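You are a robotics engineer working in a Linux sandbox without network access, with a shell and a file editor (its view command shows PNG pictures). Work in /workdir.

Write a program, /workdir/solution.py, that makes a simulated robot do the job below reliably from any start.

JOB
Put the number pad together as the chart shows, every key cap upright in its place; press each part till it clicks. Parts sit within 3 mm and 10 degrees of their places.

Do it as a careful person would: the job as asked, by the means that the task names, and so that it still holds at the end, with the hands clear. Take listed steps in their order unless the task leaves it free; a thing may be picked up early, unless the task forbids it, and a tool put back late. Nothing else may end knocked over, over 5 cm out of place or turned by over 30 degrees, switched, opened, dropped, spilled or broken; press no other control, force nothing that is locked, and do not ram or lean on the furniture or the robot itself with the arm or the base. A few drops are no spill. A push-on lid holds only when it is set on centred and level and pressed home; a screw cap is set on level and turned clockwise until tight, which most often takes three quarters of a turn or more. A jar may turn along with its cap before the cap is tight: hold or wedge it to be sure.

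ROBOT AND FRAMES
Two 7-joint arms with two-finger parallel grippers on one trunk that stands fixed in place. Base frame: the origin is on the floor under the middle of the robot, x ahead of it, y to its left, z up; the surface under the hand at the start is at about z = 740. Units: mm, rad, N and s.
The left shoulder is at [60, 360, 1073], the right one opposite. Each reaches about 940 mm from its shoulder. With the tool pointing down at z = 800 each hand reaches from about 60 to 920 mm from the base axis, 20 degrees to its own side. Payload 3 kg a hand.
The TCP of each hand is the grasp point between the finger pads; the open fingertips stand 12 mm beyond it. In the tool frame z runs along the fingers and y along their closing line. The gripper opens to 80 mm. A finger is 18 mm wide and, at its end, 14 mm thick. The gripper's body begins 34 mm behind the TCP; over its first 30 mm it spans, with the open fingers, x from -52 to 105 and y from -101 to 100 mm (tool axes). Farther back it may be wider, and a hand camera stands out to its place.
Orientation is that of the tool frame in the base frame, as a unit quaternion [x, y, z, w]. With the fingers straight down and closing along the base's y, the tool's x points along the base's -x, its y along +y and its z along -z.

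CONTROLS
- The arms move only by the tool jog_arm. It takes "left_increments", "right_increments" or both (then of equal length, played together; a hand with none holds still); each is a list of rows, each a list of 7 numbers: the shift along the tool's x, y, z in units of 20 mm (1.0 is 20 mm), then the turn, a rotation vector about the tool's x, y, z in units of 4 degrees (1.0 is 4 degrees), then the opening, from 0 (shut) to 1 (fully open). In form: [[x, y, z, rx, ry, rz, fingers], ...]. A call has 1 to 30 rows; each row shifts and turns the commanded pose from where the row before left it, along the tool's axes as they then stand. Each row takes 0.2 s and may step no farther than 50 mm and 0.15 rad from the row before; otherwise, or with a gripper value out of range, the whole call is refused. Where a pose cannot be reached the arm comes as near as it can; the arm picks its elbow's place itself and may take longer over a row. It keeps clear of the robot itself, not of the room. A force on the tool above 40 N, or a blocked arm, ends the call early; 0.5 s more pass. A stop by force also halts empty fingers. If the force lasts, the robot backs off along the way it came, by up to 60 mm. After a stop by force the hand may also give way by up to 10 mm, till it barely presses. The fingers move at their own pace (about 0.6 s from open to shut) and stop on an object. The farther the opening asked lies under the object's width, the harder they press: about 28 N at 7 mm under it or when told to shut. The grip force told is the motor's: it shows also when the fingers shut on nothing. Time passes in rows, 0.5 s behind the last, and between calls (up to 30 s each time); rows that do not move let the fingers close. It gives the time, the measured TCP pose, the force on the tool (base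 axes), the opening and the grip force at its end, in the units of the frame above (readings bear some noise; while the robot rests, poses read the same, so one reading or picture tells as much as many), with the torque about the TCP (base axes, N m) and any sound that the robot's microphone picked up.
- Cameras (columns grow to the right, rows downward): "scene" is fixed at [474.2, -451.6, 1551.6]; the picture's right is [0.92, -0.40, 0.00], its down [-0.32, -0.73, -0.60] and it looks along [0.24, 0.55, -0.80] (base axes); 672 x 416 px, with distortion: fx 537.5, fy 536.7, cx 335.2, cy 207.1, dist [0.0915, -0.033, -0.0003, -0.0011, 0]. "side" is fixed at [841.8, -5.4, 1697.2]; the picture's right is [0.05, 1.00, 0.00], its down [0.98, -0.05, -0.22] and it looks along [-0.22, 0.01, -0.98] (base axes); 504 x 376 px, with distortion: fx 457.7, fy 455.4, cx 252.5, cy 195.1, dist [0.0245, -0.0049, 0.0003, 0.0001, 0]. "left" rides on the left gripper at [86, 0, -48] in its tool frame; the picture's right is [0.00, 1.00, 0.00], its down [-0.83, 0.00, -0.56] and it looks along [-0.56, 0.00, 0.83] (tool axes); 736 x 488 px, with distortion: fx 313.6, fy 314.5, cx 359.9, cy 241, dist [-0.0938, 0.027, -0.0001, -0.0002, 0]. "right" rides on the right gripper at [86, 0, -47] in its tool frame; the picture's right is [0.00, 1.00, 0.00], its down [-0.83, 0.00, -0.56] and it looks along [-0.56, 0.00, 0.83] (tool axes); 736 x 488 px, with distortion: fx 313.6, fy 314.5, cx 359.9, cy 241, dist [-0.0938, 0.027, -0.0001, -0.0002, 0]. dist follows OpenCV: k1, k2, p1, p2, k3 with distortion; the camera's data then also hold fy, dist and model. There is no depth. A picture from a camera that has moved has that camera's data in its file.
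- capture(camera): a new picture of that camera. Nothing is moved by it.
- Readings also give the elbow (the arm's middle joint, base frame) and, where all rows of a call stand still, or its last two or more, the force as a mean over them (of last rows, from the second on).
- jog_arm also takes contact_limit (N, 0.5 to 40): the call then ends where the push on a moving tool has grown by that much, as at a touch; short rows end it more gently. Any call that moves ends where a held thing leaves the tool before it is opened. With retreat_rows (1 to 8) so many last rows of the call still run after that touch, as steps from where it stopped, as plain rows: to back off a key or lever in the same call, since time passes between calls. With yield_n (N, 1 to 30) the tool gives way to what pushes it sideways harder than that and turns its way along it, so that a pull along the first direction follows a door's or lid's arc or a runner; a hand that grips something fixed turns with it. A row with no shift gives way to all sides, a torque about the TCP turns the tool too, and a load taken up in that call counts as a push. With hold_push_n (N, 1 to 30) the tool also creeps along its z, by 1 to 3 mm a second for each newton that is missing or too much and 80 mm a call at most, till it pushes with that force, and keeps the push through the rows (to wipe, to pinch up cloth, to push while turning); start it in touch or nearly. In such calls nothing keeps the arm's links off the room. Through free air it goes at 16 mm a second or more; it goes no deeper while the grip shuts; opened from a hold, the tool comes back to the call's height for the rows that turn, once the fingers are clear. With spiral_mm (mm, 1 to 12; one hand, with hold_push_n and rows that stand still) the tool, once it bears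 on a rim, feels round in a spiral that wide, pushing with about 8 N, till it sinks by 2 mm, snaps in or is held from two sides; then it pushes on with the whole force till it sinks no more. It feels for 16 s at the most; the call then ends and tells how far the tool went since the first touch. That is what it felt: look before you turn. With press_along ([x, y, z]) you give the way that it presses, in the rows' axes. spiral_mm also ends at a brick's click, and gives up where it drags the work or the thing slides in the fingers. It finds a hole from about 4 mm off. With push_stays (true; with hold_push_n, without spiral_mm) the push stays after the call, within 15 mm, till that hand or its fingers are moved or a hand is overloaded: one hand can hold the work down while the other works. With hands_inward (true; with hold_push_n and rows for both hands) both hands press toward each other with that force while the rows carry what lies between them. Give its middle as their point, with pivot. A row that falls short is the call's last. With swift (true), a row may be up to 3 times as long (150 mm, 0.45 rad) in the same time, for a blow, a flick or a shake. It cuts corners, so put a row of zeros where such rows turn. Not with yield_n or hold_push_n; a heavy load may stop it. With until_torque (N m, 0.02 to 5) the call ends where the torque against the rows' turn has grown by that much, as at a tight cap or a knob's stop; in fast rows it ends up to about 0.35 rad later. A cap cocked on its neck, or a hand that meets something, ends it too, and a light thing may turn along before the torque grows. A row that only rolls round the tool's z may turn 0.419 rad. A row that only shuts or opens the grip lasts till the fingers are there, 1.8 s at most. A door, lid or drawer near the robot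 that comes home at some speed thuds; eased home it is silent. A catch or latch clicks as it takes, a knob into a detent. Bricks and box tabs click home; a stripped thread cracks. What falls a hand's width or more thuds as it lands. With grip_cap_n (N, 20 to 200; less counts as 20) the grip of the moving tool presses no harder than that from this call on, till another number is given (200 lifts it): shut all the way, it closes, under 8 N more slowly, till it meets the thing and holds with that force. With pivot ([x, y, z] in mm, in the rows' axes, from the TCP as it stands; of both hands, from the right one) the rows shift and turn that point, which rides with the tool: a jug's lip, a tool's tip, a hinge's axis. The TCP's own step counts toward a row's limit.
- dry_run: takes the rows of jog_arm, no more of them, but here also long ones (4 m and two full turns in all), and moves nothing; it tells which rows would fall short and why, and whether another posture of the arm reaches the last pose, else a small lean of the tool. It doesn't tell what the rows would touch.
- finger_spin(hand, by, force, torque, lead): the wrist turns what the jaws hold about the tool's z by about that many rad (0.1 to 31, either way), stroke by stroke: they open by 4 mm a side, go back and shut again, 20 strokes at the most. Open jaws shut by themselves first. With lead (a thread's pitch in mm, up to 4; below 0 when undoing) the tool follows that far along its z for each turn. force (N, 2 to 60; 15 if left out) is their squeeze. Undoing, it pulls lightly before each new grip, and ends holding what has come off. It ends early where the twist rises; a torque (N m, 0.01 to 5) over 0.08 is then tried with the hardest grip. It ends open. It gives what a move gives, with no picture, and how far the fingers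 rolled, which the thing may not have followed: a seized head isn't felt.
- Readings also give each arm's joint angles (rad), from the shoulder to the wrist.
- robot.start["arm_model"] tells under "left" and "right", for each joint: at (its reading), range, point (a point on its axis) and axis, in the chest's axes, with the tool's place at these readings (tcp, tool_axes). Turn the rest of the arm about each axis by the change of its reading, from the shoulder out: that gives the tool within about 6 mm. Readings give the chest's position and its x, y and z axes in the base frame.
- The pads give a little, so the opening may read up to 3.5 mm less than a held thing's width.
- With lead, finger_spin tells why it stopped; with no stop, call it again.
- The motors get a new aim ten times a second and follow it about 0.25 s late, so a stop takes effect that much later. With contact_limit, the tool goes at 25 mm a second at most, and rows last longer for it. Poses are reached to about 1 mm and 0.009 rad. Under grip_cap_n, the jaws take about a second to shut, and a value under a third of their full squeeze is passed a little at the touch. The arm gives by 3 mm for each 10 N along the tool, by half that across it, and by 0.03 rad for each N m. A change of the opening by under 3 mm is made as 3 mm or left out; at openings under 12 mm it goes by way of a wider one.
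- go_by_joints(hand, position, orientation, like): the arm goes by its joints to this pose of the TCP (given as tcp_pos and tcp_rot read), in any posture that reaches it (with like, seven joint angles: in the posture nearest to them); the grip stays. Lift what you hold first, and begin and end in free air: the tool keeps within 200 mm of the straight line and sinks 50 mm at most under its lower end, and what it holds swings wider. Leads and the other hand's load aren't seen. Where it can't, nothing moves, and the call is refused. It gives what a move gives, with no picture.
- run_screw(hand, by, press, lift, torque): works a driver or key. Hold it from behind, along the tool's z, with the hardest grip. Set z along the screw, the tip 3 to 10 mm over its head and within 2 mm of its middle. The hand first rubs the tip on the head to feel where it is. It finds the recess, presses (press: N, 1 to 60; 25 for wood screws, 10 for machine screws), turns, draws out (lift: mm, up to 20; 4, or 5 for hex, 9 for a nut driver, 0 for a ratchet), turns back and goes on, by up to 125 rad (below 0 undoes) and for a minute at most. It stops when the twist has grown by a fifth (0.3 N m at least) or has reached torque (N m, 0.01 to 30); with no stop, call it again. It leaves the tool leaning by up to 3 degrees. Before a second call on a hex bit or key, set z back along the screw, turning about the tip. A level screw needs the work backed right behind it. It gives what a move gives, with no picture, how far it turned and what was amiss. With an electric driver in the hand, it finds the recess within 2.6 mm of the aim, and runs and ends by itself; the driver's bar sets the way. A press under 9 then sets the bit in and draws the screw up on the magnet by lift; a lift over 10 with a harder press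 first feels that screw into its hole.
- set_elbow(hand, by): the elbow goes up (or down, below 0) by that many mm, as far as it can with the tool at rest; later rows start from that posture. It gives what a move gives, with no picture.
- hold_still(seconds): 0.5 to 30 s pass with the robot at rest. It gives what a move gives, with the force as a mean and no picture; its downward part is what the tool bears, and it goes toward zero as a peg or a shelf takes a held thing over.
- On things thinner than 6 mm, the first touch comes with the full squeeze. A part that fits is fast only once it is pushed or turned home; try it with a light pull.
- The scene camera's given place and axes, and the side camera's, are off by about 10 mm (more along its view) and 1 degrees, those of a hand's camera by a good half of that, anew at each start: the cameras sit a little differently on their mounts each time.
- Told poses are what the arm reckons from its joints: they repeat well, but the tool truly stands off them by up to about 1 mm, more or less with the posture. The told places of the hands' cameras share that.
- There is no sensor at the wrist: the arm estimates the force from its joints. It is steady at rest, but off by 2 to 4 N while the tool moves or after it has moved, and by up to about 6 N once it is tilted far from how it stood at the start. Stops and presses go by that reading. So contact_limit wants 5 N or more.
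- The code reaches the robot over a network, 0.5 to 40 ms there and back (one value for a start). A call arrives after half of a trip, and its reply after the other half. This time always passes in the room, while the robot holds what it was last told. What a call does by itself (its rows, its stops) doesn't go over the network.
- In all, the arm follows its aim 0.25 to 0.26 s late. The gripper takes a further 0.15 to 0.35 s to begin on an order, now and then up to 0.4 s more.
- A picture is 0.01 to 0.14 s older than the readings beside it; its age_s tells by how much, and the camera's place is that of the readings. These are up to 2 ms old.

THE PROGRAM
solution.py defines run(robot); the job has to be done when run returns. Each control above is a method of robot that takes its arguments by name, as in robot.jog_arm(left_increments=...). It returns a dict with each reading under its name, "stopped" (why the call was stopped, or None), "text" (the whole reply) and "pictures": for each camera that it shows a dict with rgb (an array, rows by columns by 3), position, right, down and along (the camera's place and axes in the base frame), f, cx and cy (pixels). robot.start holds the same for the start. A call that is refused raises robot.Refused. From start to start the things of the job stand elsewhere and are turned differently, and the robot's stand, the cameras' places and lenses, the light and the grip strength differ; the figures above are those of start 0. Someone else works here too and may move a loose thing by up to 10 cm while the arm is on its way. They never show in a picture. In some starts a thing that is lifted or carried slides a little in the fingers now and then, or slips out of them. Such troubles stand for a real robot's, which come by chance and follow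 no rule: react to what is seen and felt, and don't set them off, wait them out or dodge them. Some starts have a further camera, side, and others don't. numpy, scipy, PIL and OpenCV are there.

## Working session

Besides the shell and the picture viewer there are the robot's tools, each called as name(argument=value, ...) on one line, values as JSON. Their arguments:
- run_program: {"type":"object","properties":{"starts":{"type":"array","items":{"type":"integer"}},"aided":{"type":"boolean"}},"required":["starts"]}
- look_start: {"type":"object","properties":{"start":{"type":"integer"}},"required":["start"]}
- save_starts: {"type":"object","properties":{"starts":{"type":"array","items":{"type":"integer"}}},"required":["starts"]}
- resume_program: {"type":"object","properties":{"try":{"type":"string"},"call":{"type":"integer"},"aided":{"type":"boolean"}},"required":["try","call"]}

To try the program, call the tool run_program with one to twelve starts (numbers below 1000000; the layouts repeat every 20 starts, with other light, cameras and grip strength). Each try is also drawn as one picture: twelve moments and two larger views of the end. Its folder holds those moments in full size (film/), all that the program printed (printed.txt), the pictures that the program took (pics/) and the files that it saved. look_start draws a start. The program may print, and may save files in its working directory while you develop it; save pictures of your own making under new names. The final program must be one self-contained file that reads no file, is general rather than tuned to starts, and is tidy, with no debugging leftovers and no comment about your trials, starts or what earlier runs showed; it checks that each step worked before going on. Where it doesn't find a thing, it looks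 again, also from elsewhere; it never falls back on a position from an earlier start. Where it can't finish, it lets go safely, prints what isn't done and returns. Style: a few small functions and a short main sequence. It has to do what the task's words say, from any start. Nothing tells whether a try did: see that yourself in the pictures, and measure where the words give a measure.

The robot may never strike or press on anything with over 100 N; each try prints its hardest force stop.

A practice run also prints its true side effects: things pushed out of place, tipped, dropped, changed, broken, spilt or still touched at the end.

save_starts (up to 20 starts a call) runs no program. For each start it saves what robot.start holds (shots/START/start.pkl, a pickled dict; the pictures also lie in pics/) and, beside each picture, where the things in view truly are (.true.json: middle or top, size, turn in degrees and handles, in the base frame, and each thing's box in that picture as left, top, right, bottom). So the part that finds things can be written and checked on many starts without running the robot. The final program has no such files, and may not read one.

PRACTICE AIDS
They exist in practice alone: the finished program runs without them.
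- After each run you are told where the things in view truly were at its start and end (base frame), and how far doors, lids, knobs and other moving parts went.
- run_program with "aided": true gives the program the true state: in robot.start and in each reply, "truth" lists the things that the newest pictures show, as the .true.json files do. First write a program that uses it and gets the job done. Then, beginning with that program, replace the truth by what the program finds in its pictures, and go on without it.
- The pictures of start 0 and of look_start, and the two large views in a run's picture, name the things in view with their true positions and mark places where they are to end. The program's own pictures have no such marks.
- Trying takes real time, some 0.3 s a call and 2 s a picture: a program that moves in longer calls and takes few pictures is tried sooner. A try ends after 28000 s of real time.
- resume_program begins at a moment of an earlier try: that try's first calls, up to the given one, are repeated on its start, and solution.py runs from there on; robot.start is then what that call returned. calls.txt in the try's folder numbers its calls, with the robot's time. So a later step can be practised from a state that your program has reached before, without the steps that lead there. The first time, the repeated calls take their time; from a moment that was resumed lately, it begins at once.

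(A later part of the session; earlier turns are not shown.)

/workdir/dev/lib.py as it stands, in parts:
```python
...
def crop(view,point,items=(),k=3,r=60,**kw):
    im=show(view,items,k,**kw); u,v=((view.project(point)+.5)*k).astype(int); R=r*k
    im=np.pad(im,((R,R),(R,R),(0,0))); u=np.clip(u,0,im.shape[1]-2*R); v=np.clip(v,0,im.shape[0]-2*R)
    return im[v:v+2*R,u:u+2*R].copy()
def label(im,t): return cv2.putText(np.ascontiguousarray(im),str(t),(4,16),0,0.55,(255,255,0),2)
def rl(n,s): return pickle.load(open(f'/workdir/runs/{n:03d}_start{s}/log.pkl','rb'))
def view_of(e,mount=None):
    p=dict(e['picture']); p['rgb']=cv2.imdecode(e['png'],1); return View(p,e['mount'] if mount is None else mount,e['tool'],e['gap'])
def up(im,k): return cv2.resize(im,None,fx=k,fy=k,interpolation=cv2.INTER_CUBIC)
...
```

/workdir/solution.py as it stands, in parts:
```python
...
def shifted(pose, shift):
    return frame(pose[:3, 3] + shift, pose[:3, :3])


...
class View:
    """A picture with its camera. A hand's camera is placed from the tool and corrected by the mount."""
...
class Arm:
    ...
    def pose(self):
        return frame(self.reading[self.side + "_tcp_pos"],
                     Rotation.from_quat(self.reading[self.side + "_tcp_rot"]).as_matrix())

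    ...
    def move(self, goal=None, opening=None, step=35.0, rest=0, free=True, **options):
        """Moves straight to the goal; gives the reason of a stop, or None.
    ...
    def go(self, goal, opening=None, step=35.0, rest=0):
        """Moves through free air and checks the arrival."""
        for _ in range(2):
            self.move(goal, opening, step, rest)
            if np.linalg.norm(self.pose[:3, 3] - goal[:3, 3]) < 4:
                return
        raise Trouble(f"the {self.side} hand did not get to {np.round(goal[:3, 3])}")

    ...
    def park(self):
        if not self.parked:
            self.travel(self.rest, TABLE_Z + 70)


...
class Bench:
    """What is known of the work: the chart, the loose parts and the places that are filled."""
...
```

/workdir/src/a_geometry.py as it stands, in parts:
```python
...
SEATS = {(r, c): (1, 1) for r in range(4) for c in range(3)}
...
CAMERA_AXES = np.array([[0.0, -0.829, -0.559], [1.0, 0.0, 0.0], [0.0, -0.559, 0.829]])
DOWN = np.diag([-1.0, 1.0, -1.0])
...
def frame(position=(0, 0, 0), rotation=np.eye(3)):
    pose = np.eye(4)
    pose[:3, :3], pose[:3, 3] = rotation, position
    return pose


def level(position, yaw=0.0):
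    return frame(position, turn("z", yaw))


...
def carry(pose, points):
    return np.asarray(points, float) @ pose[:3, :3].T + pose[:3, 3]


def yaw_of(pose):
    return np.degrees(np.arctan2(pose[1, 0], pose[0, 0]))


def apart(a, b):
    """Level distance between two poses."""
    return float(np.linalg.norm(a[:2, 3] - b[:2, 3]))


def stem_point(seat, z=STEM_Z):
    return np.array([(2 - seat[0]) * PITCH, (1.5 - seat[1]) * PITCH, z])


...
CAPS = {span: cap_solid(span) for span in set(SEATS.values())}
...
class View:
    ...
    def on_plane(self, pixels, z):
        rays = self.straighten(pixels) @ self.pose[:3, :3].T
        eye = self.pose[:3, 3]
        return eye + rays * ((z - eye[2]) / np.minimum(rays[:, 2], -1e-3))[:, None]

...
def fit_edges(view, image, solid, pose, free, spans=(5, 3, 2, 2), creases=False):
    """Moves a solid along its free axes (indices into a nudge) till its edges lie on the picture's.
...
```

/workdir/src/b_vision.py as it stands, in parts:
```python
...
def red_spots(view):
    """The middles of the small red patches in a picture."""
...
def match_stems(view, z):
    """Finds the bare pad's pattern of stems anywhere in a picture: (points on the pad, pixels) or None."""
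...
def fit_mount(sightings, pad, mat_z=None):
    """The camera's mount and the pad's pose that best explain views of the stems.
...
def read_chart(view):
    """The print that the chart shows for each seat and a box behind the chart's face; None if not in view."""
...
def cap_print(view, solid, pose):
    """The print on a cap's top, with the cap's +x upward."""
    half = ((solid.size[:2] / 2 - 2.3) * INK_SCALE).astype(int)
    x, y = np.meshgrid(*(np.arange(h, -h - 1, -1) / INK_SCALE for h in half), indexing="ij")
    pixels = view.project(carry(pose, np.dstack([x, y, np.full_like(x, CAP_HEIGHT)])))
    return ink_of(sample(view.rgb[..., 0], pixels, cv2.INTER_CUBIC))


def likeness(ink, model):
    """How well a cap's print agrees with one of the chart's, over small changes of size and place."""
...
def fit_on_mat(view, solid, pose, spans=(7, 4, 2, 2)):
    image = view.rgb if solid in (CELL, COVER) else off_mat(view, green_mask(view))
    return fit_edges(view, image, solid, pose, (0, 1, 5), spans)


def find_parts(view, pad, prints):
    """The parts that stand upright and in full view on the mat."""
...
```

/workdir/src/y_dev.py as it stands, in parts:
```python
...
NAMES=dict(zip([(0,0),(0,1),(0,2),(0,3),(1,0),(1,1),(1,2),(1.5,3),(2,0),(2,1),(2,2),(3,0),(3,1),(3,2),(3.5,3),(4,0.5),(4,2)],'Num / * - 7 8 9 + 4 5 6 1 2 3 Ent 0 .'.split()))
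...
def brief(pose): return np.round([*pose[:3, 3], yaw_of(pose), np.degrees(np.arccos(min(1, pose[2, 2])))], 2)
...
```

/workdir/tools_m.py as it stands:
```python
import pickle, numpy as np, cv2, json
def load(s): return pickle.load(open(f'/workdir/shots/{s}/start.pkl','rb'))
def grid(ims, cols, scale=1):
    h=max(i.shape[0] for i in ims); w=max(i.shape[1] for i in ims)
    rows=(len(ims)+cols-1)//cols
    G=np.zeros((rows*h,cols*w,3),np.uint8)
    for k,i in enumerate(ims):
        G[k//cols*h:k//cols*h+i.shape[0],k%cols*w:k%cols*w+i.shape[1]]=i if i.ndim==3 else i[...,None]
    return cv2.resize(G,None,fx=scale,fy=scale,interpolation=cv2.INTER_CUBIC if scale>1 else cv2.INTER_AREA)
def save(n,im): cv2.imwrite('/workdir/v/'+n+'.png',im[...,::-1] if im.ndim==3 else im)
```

```bash
cd /workdir; cat > dev/t13.py <<'E'
from lib import *
L=rl(15,1)
for side in ('right','left'):
    S=[]
    for e in L:
        if e['tag']=='cal' and e['side']==side and len(S)<7:
            v=view_of(e); m=match_stems(v,773); S.append((v,*m))
    mount,pad,rms=fit_mount(S,level((730,5,750)),750.4 if side=='right' else 750.0)
    print(side,mount[:3],np.degrees(mount[3:]),brief(pad),rms)
    for i,e in enumerate(L):
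        if e['side']==side and e['tag']=='hover' and i<45:
            for mm,pp in ((e['mount'],e['pad']),(mount,pad)):
                v=view_of(e,mm); sp=red_spots(v); out=[]
                for seat in SEATS:
                    st=carry(pp,stem_point(seat)); ms=v.on_plane(sp,st[2])-st; m=ms[np.argmin(np.linalg.norm(ms,axis=1))]
                    if np.linalg.norm(m)<5: out.append(f"{NAMES[seat]}:{m[0]:.1f},{m[1]:.1f}")
                print(i,' '.join(out))
ims=[]
for s,tags in ((1,('4','8','6','2')),(2,('7','+','8','9'))):
    L=rl(15,s)
    for t in tags:
        i=[k for k,e in enumerate(L) if e['tag']=='over '+t][-1]
        for k in (1,2):
            v=view_of(L[i+k]); ims.append(label(crop(v,carry(v.tool,[0,0,30]),k=3,r=75,tint=False),f"s{s} {t} {L[i+k]['tag']}"))
save('a',grid(ims,4))
E
cd dev; python t13.py
```

```text
right [-5.29 -3.17 -1.58] [ 0.41  0.16 -0.64] [729.94   5.33 750.4    0.25   0.  ] 0.20930370622042907
27 /:-0.5,3.7 *:-0.4,3.2 7:-0.7,3.4 8:-0.7,3.6 9:-0.7,3.1 4:-0.7,3.1 5:-0.9,3.4 6:-0.9,3.2 1:-1.1,3.3 2:-1.1,3.3 3:-1.0,3.1 -:-0.4,2.8 +:-0.8,2.9 Ent:-1.1,3.0 0:-1.3,3.4 .:-1.2,3.2
27 /:-1.0,2.4 *:-0.8,1.7 7:-1.2,2.2 8:-1.2,2.3 9:-1.1,1.6 4:-1.2,1.8 5:-1.3,2.0 6:-1.2,1.6 1:-1.5,1.9 2:-1.3,1.7 3:-1.2,1.5 -:-0.8,1.2 +:-1.0,1.3 Ent:-1.1,1.2 0:-1.5,1.8 .:-1.2,1.5
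43 /:1.1,1.6 7:0.8,1.6 8:0.9,1.3 9:0.8,1.5 4:0.7,1.6 5:0.8,1.7 6:0.7,1.6 1:0.6,1.6 2:0.5,1.7 3:0.7,1.7 +:0.8,1.5 Ent:0.5,1.5 0:0.6,1.6 .:0.4,1.6
43 /:0.7,0.9 7:0.4,1.1 8:0.5,0.6 9:0.4,0.7 4:0.2,1.0 5:0.3,0.9 6:0.3,0.7 1:0.1,1.0 2:0.1,0.9 3:0.4,0.7 +:0.5,0.5 Ent:0.3,0.5 0:0.1,0.9 .:0.2,0.6
left [ 0.99 -1.26 -9.05] [-0.37  0.88  0.19] [729.88   5.16 750.     0.57   0.  ] 0.14965752051614672
31 Num:0.8,-0.0 /:0.5,-0.3 *:0.3,-0.2 7:0.9,0.2 8:0.7,-0.1 9:0.8,-0.0 4:0.9,0.3 5:0.7,0.0 6:0.6,-0.1 1:0.9,0.3 2:0.7,0.1 3:0.7,0.0 -:0.6,-0.1 +:0.6,-0.1 Ent:0.6,-0.0 0:0.7,0.3 .:0.7,-0.0
31 Num:0.4,-0.1 /:0.2,-0.4 *:-0.1,-0.3 7:0.5,0.1 8:0.4,-0.2 9:0.5,-0.1 4:0.5,0.1 5:0.3,-0.1 6:0.2,-0.1 1:0.5,0.1 2:0.4,-0.0 3:0.3,-0.1 -:0.3,-0.1 +:0.2,-0.2 Ent:0.3,-0.0 0:0.4,0.1 .:0.3,-0.1
35 Num:0.4,0.4 /:0.5,0.2 *:0.5,0.5 7:0.6,0.2 8:0.6,0.2 9:0.9,0.2 4:0.7,0.2 5:0.8,0.2 6:0.9,0.2 1:0.7,0.2 2:0.8,0.1 3:0.9,0.1 +:0.9,0.2 Ent:0.9,0.1 0:0.8,0.1 .:0.9,0.1
35 Num:0.4,0.4 /:0.5,0.2 *:0.5,0.5 7:0.5,0.2 8:0.6,0.2 9:0.8,0.2 4:0.6,0.1 5:0.7,0.2 6:0.8,0.2 1:0.7,0.1 2:0.8,0.1 3:0.8,0.1 +:0.9,0.2 Ent:0.9,0.2 0:0.8,0.2 .:0.9,0.2
39 /:0.8,0.1 *:0.8,0.3 7:0.7,-0.0 8:1.0,0.1 9:1.0,0.1 4:0.9,-0.1 5:0.8,-0.0 6:0.9,0.1 1:1.0,0.0 2:1.0,-0.1 3:1.0,0.1 +:1.0,0.2 Ent:1.1,0.1 0:1.1,0.0 .:1.1,0.0
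39 /:0.9,0.1 *:0.8,0.2 7:0.8,-0.1 8:1.0,0.1 9:1.0,-0.0 4:1.0,-0.1 5:0.9,-0.1 6:0.9,-0.0 1:1.1,-0.0 2:1.0,-0.2 3:1.0,-0.1 +:1.0,0.0 Ent:1.1,-0.1 0:1.2,-0.0 .:1.1,-0.1
```

View /workdir/v/a.png

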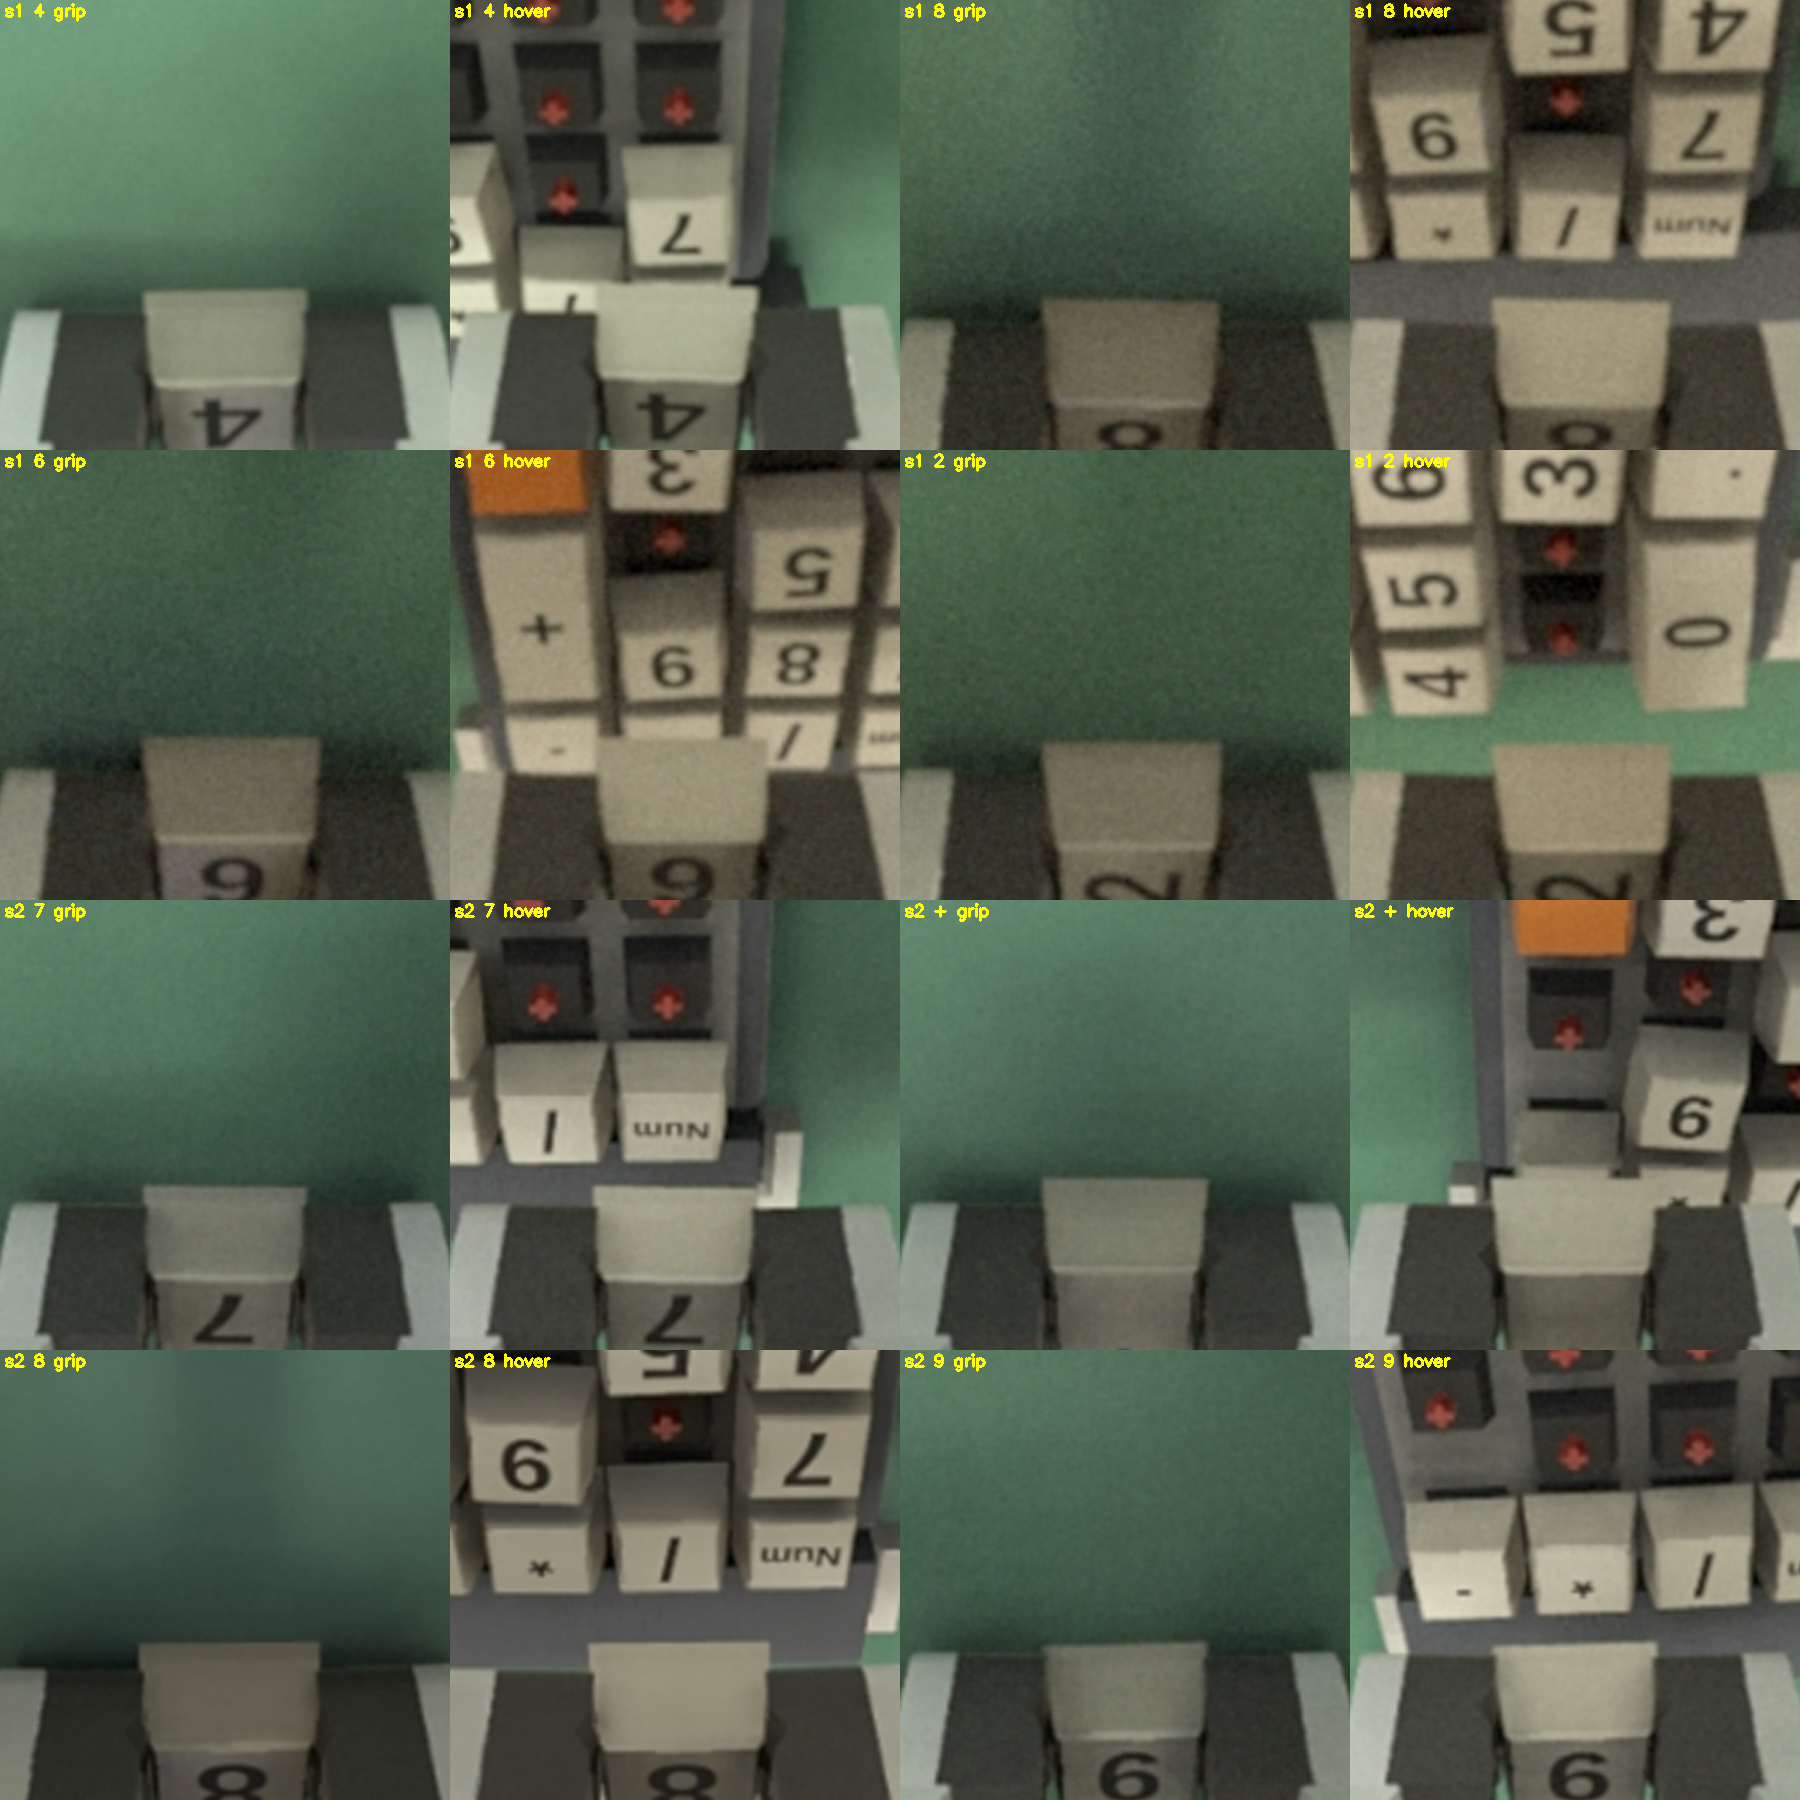

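```bash
cd /workdir; cat > dev/t14.py <<'E'
from lib import *
L=rl(15,1)
for i,e in enumerate(L[:48]):
    v=view_of(e); print(i,e['side'][0],e['tag'][:8],e['picture']['age_s'],(e['picture']['position']-v.told[:3,3]).round(1), Rotation.from_matrix(e['tool'][:3,:3].T@v.told[:3,:3]@CAMERA_AXES.T).as_rotvec(degrees=True).round(2))
E
cd dev; python t14.py | awk 'NR<8||NR>21'; cat ../runs/015_start1/pics/003_right.json; echo; head -12 ../runs/015_start1/calls.txt | cut -c1-200
```

```text
0 r cal 0.123 [-0.1  0.8 -0.3] [-0.07 -0.17 -0.08]
1 r cal 0.124 [-0.3  0.7 -0.5] [-0.09 -0.2  -0.05]
2 r cal 0.127 [-0.6  0.5 -0.9] [-0.09 -0.12  0.02]
3 r cal 0.132 [-0.8  0.9 -0.2] [-0.16 -0.18 -0.03]
4 r cal 0.115 [-0.3  1.3 -0.3] [-0.15 -0.32 -0.06]
5 r cal 0.13 [-0.6  1.  -0.2] [ 0.03 -0.35  0.02]
6 r cal 0.116 [-0.9  1.   0.2] [-0.11 -0.27 -0.07]
21 l survey 0.108 [-0.3  0.7 -0.1] [-0.12 -0.19 -0.12]
22 l survey 0.125 [-0.3  0.8 -0.1] [-0.1  -0.14 -0.03]
23 l over cel 0.113 [-0.9  0.1 -0.1] [ 0.05 -0.13  0.02]
24 l grip 0.129 [-0.5  0.  -0.3] [ 0.01 -0.06  0.02]
25 r over cel 0.133 [-0.6  1.4  0.2] [ 0.01 -0.28  0.05]
26 r grip 0.115 [-0.5  1.   0.1] [-0.05 -0.36 -0.06]
27 r hover 0.122 [-0.7  1.2  0. ] [ 0.01 -0.38 -0.01]
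28 r landed 0.141 [-1.   0.9 -0. ] [-0.11 -0.38 -0.01]
29 l over - 0.129 [-0.4  0.5  0.2] [-0.12 -0.15 -0.02]
30 l grip 0.13 [-0.2  0.7 -0.1] [-0.16 -0.11 -0.02]
31 l hover 0.106 [-0.3  0.3  0.1] [-0.14 -0.21 -0.01]
32 l landed 0.111 [-0.4  0.9 -0.2] [-0.16 -0.16 -0.06]
33 l over Num 0.124 [-0.1  0.8 -0.1] [-0.19 -0.2   0.02]
34 l grip 0.138 [-0.   0.6 -0.3] [-0.15 -0.21 -0.11]
35 l hover 0.121 [-0.1  0.7  0. ] [-0.12 -0.18 -0.01]
36 l landed 0.111 [-0.4  0.8 -0.4] [-0.11 -0.21 -0.03]
37 l over * 0.119 [-0.3  0.2 -0.2] [ 0.1  -0.06 -0.06]
38 l grip 0.105 [-0.4 -0.  -0. ] [ 0.05 -0.18 -0.08]
39 l hover 0.125 [-0.8  0.  -0.2] [ 0.12 -0.2  -0.02]
40 l landed 0.135 [-0.9  0.4 -0.3] [ 0.05 -0.03  0.01]
41 r over / 0.136 [-0.9  0.9 -0.2] [ 0.04 -0.32  0.  ]
42 r grip 0.131 [-1.   1.2  0. ] [-0.05 -0.3  -0.09]
43 r hover 0.138 [-0.8  1.2  0.2] [-0.03 -0.37 -0.09]
44 r landed 0.129 [-0.6  1.  -0.2] [-0.05 -0.27 -0.07]
45 l over 9 0.115 [-0.3  0.4  0.1] [-0.1  -0.09  0.  ]
46 l grip 0.114 [-0.4  0.6 -0.2] [-0.1  -0.13 -0.05]
47 l hover 0.12 [-0.3  0.7  0. ] [-0.08 -0.2  -0.  ]
{"position": [679.6, 1.6, 944.8], "right": [-0.0014, 1.0, 0.0012], "down": [0.8275, 0.0005, 0.5616], "along": [0.5616, 0.0018, -0.8275], "f": 313.6, "cx": 359.9, "cy": 241.0, "fy": 314.5, "dist": [-0.0938, 0.027, -0.0001, -0.0002, 0], "model": "radial", "age_s": 0.123}
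1 1.4 s jog_arm
2 3.9 s jog_arm
3 3.9 s capture
4 5.1 s jog_arm
5 5.1 s capture
6 6.8 s jog_arm
7 6.8 s capture
8 8.9 s jog_arm
9 8.9 s capture
10 11.3 s jog_arm
11 11.3 s capture
12 13.4 s jog_arm
```

```bash
cd /workdir; cat >> dev/lib.py <<'E'
def recal(L,side):
    S=[]
    for e in L:
        if e['tag']=='cal' and e['side']==side and len(S)<7:
            v=view_of(e); m=match_stems(v,773)
            if m: S.append((v,*m))
    z=[e['pad'] for e in L if e['side']==side and e['tag']=='survey'][0][2,3]
    return fit_mount(S,level((730,5,750)),z)[:2]
def stem_shift(v,pp):
    sp=red_spots(v); out=[]
    for seat in SEATS:
        st=carry(pp,stem_point(seat))
        if not len(sp): break
        ms=v.on_plane(sp,st[2])-st; m=ms[np.argmin(np.linalg.norm(ms,axis=1))]
        if np.linalg.norm(m)<4: out.append(m[:2])
    return np.median(out,axis=0) if out else np.zeros(2)*np.nan
E
cat > dev/t15.py <<'E'
from lib import *
for s in (1,2):
    L=rl(15,s); C={sd:recal(L,sd) for sd in ('left','right')}
    for i,e in enumerate(L[:66]):
        if e['tag']=='hover':
            m,p=C[e['side']]
            print(s,i,e['side'],L[i-2]['tag'],round(yaw_of(e['tool']@frame(rotation=DOWN))),stem_shift(view_of(e,m),p),stem_shift(view_of(L[i+1],m),p), e['tool'][:3,3]-L[i+1]['tool'][:3,3])
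E
cd dev; python t15.py
```

```text
1 27 right over cell cover 90 [-1.17  1.71] [-0.36  0.71] [-0.4 -1.5 -0.3]
1 31 left over - 2 [ 0.32 -0.08] [ 1.18 -0.21] [-1.8  0.2  1.6]
1 35 left over Num 2 [0.76 0.2 ] [ 1.66 -0.3 ] [-0.6 -1.5 -1.5]
1 39 left over * -88 [ 1.01 -0.05] [ 0.83 -1.71] [-0.8 -0.1 -0.7]
1 43 right over / 88 [0.35 0.8 ] [0.14 2.43] [-0.7 -1.4 -1.3]
1 47 left over 9 3 [0.39 0.97] [2.06 0.65] [-0.8 -1.2  0.2]
1 51 left over 7 2 [1.31 0.33] [1.65 0.58] [-0.6 -0.6 -0.1]
1 55 left over 4 0 [0.84 0.65] [1.27 0.18] [-0.7 -0.5 -0.7]
1 59 left over 0 -180 [ 0.56 -0.06] [ 0.95 -0.43] [-0.6  1.3 -0.5]
1 63 right over . 88 [0.82 1.26] [0.91 2.71] [-2.5  0.2  0.7]
2 25 left over cell -90 [ 0.05 -0.48] [-0.03 -0.2 ] [ 0.2 -0.1 -0.2]
2 29 right over cell cover 90 [-0.48 -0.27] [-1.04 -0.34] [0.9 0.5 0. ]
2 33 left over - -1 [-0.83 -0.21] [-0.6  -0.36] [ 1.4 -0.3 -1. ]
2 37 left over Num -2 [-0.04 -0.54] [-0.18 -0.56] [-0.8  0.4 -0.4]
2 41 left over * -91 [-0.02 -0.51] [-0.36 -1.46] [0.2 0.6 0.5]
2 45 right over / 90 [-0.27 -1.07] [-0.7  -1.21] [ 0.2  0.9 -0.3]
2 49 left over 9 -4 [-0.67 -0.75] [-0.91 -1.07] [1.  0.7 1.3]
2 53 left over 7 -2 [-0.41 -0.84] [-0.45 -1.06] [ 0.1  1.7 -2.2]
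2 57 left over 4 -2 [-0.07 -0.72] [-0.26 -0.71] [-0.4  0.2 -0.3]
2 62 left over 0 0 [-0.54 -0.56] [-0.16 -0.8 ] [-0.2  0.4 -0.3]
```

```bash
cd /workdir; cat src/[a-y]_*.py > solution.py; cat >> solution.py <<'E'

def run(robot):
    bench = Bench(robot); arm = bench.arms[0]; bench.arms[1].park()
    p = frame([730, 5, 830], DOWN); arm.go(p)
    pad = level((730, 5, 750))
    def shift(v):
        m = match_stems(v, 773); return (v.on_plane(m[1], 773.1) - carry(pad, m[0])).mean(0)[:2]
    for d, rest in (([0, 0, -20], 0), ([0, 0, -20], 1), ([0, -100, 0], 1), ([0, 0, -20], 3), ([0, -100, 0], 3)):
        arm.go(shifted(p, d), rest=4); arm.move(p, rest=rest)
        for k in range(4):
            c = robot.capture(camera='right')
            print('>', d, rest, k, arm.reading['time_s'], c.get('time_s'), arm.pose[:3, 3], c.get('right_tcp_pos'), shift(View(c['pictures']['right'], np.zeros(6), arm.pose, arm.gap)))
            arm.reading = robot.hold_still(seconds=0.5)
    print(list(c.keys()), c['text'])
E
```

```text
(no output)
```

run_program(starts=[1])

```text
start 1: the program ran to its end; ended at 39 s after 52 calls; force stops 0; side effects: none; picture: runs/016_start1/film.png
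truly, at the start (base frame, mm): penlight cell middle [849.0, 135.0, 757.0], turned -90.0 degrees; cell cover middle [849.0, -135.0, 755.0], turned -86.0 degrees; key cap middle [672.0, 168.0, 755.0], turned -92.0 degrees; key cap middle [789.0, -157.0, 755.0], turned -68.0 degrees; key cap middle [674.0, 222.0, 755.0], turned -68.0 degrees; key cap middle [787.0, 226.0, 755.0], turned -85.0 degrees; key cap middle [728.0, 113.0, 755.0], turned -89.0 degrees; key cap middle [734.0, -100.0, 755.0], turned 6.0 degrees; key cap middle [673.0, 110.0, 755.0], turned -101.0 degrees; key cap middle [729.0, 227.0, 755.0], turned -82.0 degrees; key cap middle [730.0, 169.0, 755.0], turned -112.0 degrees; key cap middle [729.0, -216.0, 755.0], turned -10.0 degrees; key cap middle [673.0, -216.0, 755.0], turned -75.0 degrees; key cap middle [790.0, -215.0, 755.0], turned -108.0 degrees; key cap middle [731.0, -157.0, 755.0], turned -74.0 degrees; wide key cap middle [790.0, 111.0, 755.0], turned -109.0 degrees
truly, at the end (base frame, mm): penlight cell middle [849.0, 135.0, 757.0], turned -90.0 degrees; cell cover middle [849.0, -135.0, 755.0], turned -86.0 degrees; key cap middle [672.0, 168.0, 755.0], turned -92.0 degrees; key cap middle [789.0, -157.0, 755.0], turned -68.0 degrees; key cap middle [674.0, 222.0, 755.0], turned -68.0 degrees; key cap middle [787.0, 226.0, 755.0], turned -85.0 degrees; key cap middle [728.0, 113.0, 755.0], turned -89.0 degrees; key cap middle [734.0, -100.0, 755.0], turned 6.0 degrees; key cap middle [673.0, 110.0, 755.0], turned -101.0 degrees; key cap middle [729.0, 227.0, 755.0], turned -82.0 degrees; key cap middle [730.0, 169.0, 755.0], turned -112.0 degrees; key cap middle [729.0, -216.0, 755.0], turned -10.0 degrees; key cap middle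 [673.0, -216.0, 755.0], turned -75.0 degrees; key cap middle [790.0, -215.0, 755.0], turned -108.0 degrees; key cap middle [731.0, -157.0, 755.0], turned -74.0 degrees; wide key cap middle [790.0, 111.0, 755.0], turned -109.0 degrees
0.4] gap 80.1 0.0 t 1.4 
   . r [729.8, 5.1, 830.8] [-0. -0.  0.] err [-0.2  0.1  0.8] F [-0.2, -0.7, -0.9] gap 80.1 0.1 t 3.9 
   . r [730.6, 4.7, 809.4] [-0.  0.  0.] err [ 0.6 -0.3 -0.6] F [0.6, 0.9, 0.4] gap 80.1 0.0 t 5.3 
   . r [729.8, 4.4, 829.4] [-0.  0.  0.] err [-0.2 -0.6 -0.6] F [1.1, 0.8, 0.2] gap 80.1 0.1 t 6.0 
> [0, 0, -20] 0 0 6.0 None [729.8   4.4 829.4] None [3.2  4.13]
> [0, 0, -20] 0 1 7.1 None [729.8   4.6 829.8] None [5.42 5.23]
> [0, 0, -20] 0 2 8.1 None [729.8   4.6 829.8] None [5.43 5.24]
> [0, 0, -20] 0 3 9.1 None [729.8   4.6 829.8] None [5.46 5.23]
   . r [729.7, 5.6, 809.8] [-0.  0.  0.] err [-0.3  0.6 -0.2] F [1.3, 0.9, -1.3] gap 80.1 0.0 t 11.7 
   . r [730.2, 4.4, 829.7] [-0.  0.  0.] err [ 0.2 -0.6 -0.3] F [-0.7, 0.7, -0.4] gap 80.1 0.1 t 12.6 
> [0, 0, -20] 1 0 12.6 None [730.2   4.4 829.7] None [5.84 5.35]
> [0, 0, -20] 1 1 13.6 None [730.2   4.3 829.6] None [5.58 5.04]
> [0, 0, -20] 1 2 14.6 None [730.2   4.4 829.6] None [5.57 5.12]
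> [0, 0, -20] 1 3 15.6 None [730.2   4.4 829.6] None [5.58 5.1 ]
   . r [729.8, -95.0, 830.2] [-0.  0.  0.] err [-0.2  0.   0.2] F [0.6, -1.4, -1.2] gap 80.1 0.1 t 18.6 
   . r [729.7, 4.8, 830.2] [-0.  0.  0.] err [-0.3 -0.2  0.2] F [-0.8, -1.1, 0.7] gap 80.1 0.0 t 19.9 
> [0, -100, 0] 1 0 19.9 None [729.7   4.8 830.2] None [6.77 4.84]
> [0, -100, 0] 1 1 21.0 None [730.1   4.9 830.5] None [5.63 5.29]
> [0, -100, 0] 1 2 22.0 None [730.2   5.  830.6] None [5.75 5.36]
> [0, -100, 0] 1 3 23.0 None [730.2   4.9 830.6] None [5.74 5.29]
   . r [729.3, 5.4, 809.6] [-0.  0.  0.] err [-0.7  0.4 -0.4] F [0.3, 1.4, -1.0] gap 80.1 0.1 t 25.5 
   . r [730.1, 5.0, 829.6] [-0.  0.  0.] err [ 0.1  0.  -0.4] F [0.4, 0.2, -2.4] gap 80.1 0.1 t 26.8 
> [0, 0, -20] 3 0 26.8 None [730.1   5.  829.6] None [5.43 5.43]
> [0, 0, -20] 3 1 27.9 None [730.1   5.  829.5] None [5.47 5.44]
> [0, 0, -20] 3 2 28.9 None [730.1   5.1 829.5] None [5.48 5.5 ]
> [0, 0, -20] 3 3 29.9 None [730.1   5.  829.5] None [5.4  5.43]
   . r [730.2, -94.7, 830.5] [-0.  0.  0.] err [0.2 0.3 0.5] F [0.3, -0.5, -1.0] gap 80.1 0.1 t 32.8 
   . r [729.9, 4.4, 830.0] [-0.  0.  0.] err [-0.1 -0.6  0. ] F [-0.5, 0.7, 0.1] gap 80.1 0.2 t 34.5 
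> [0, -100, 0] 3 0 34.5 None [729.9   4.4 830. ] None [5.8  5.26]
> [0, -100, 0] 3 1 35.5 None [730.    4.4 830.2] None [5.98 5.17]
> [0, -100, 0] 3 2 36.6 None [729.9   4.4 830.1] None [5.82 5.17]
> [0, -100, 0] 3 3 37.6 None [729.9   4.4 830.1] None [5.85 5.16]
['stopped', 'text', 'taken', 'pictures'] taken
```

```bash
cd /workdir; grep '^>' runs/016_start1/printed.txt
```

```text
> [0, 0, -20] 0 0 6.0 None [729.8   4.4 829.4] None [3.2  4.13]
> [0, 0, -20] 0 1 7.1 None [729.8   4.6 829.8] None [5.42 5.23]
> [0, 0, -20] 0 2 8.1 None [729.8   4.6 829.8] None [5.43 5.24]
> [0, 0, -20] 0 3 9.1 None [729.8   4.6 829.8] None [5.46 5.23]
> [0, 0, -20] 1 0 12.6 None [730.2   4.4 829.7] None [5.84 5.35]
> [0, 0, -20] 1 1 13.6 None [730.2   4.3 829.6] None [5.58 5.04]
> [0, 0, -20] 1 2 14.6 None [730.2   4.4 829.6] None [5.57 5.12]
> [0, 0, -20] 1 3 15.6 None [730.2   4.4 829.6] None [5.58 5.1 ]
> [0, -100, 0] 1 0 19.9 None [729.7   4.8 830.2] None [6.77 4.84]
> [0, -100, 0] 1 1 21.0 None [730.1   4.9 830.5] None [5.63 5.29]
> [0, -100, 0] 1 2 22.0 None [730.2   5.  830.6] None [5.75 5.36]
> [0, -100, 0] 1 3 23.0 None [730.2   4.9 830.6] None [5.74 5.29]
> [0, 0, -20] 3 0 26.8 None [730.1   5.  829.6] None [5.43 5.43]
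> [0, 0, -20] 3 1 27.9 None [730.1   5.  829.5] None [5.47 5.44]
> [0, 0, -20] 3 2 28.9 None [730.1   5.1 829.5] None [5.48 5.5 ]
> [0, 0, -20] 3 3 29.9 None [730.1   5.  829.5] None [5.4  5.43]
> [0, -100, 0] 3 0 34.5 None [729.9   4.4 830. ] None [5.8  5.26]
> [0, -100, 0] 3 1 35.5 None [730.    4.4 830.2] None [5.98 5.17]
> [0, -100, 0] 3 2 36.6 None [729.9   4.4 830.1] None [5.82 5.17]
> [0, -100, 0] 3 3 37.6 None [729.9   4.4 830.1] None [5.85 5.16]
```

```bash
cd /workdir; cat > dev/t16.py <<'E'
from lib import *
ims=[]
for s,tags in ((1,('4','9')),(2,('7','8'))):
    L=rl(15,s)
    for t in tags:
        i=[k for k,e in enumerate(L) if e['tag']=='over '+t][-1]; e=L[i+1]
        m,p=recal(L,e['side']); v=view_of(e,m)
        exp=level((*v.tool[:2,3],p[2,3]),yaw_of(v.tool))
        pose,sh=fit_edges(v,v.rgb,CAPS[1,1],exp,(0,1),(6,4,2,2),True)
        ims.append(label(crop(v,carry(pose,[0,0,5]),[(CAPS[1,1],pose)],k=6,r=38,tint=False,gamma=.6),f"s{s} {t} {sh:.2f}"))
        v=view_of(L[i],m); pose,sh=fit_on_mat(v,CAPS[1,1],level((*pose[:2,3],p[2,3]),yaw_of(pose)))
        ims.append(label(crop(v,carry(pose,[0,0,5]),[(CAPS[1,1],pose)],k=6,r=38,tint=False,gamma=.6),f"s{s} {t} {sh:.2f}"))
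for s in (1,2):
    L=rl(15,s); ch=[read_chart(view_of(e)) for e in L if e['tag']=='chart'][-1][0]
    row=[]
    for t,seat in (('0',(4,0.5)),('+',(1.5,3)),('/',(0,1))):
        i=[k for k,e in enumerate(L) if e['tag']=='over '+t][-1]; v=view_of(L[i]); p=L[i]['pad']
        f=min(find_parts(v,p,ch),key=lambda f:apart(f.pose,v.tool)); pose=f.readings[seat][1]
        if pose[0,0]<0: pose=pose@level((0,0,0),180)
        ink=cap_print(v,CAPS[SEATS[seat]],pose)
        c=lambda k:(np.array(ndimage.center_of_mass(k>0.4))-(np.array(k.shape)-1)/2, np.ptp(np.argwhere(k>0.4),axis=0))
        print(s,t,c(ink),c(ch[seat]),likeness(ink,ch[seat]),likeness(ink[::-1,::-1].copy(),ch[seat]))
        row+=[(255*(1-k)).astype(np.uint8) for k in (ink,ch[seat])]
    ims.append(np.repeat(up(grid(row,2)[...,0],1)[...,None],3,2))
save('a',grid(ims,4))
E
cd dev; python t16.py
```

```text
1 0 (array([-2.1 , -0.11]), array([36, 24])) (array([ 1.58, -2.47]), array([33, 21])) 0.9200306396484375 0.9556746020317077
1 + (array([-3.86, -0.04]), array([22, 22])) (array([-2.54,  0.49]), array([20, 19])) 0.9839363856315613 0.7608127808570861
1 / (array([-0.13, -1.97]), array([36, 10])) (array([-2.48, -1.34]), array([33, 10])) 0.9741822562217712 0.9188343148231506
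2 0 (array([-1.68, -0.56]), array([35, 23])) (array([ 1.43, -2.08]), array([34, 22])) 0.9373948435783386 0.9579737510681152
2 + (array([-3.99, -0.06]), array([24, 24])) (array([-3.09,  0.79]), array([21, 21])) 0.9828508658409119 0.6633489861488342
2 / (array([ 0.11, -2.21]), array([36, 11])) (array([-2.91, -1.56]), array([33, 10])) 0.964254054069519 0.8798713355064391
```

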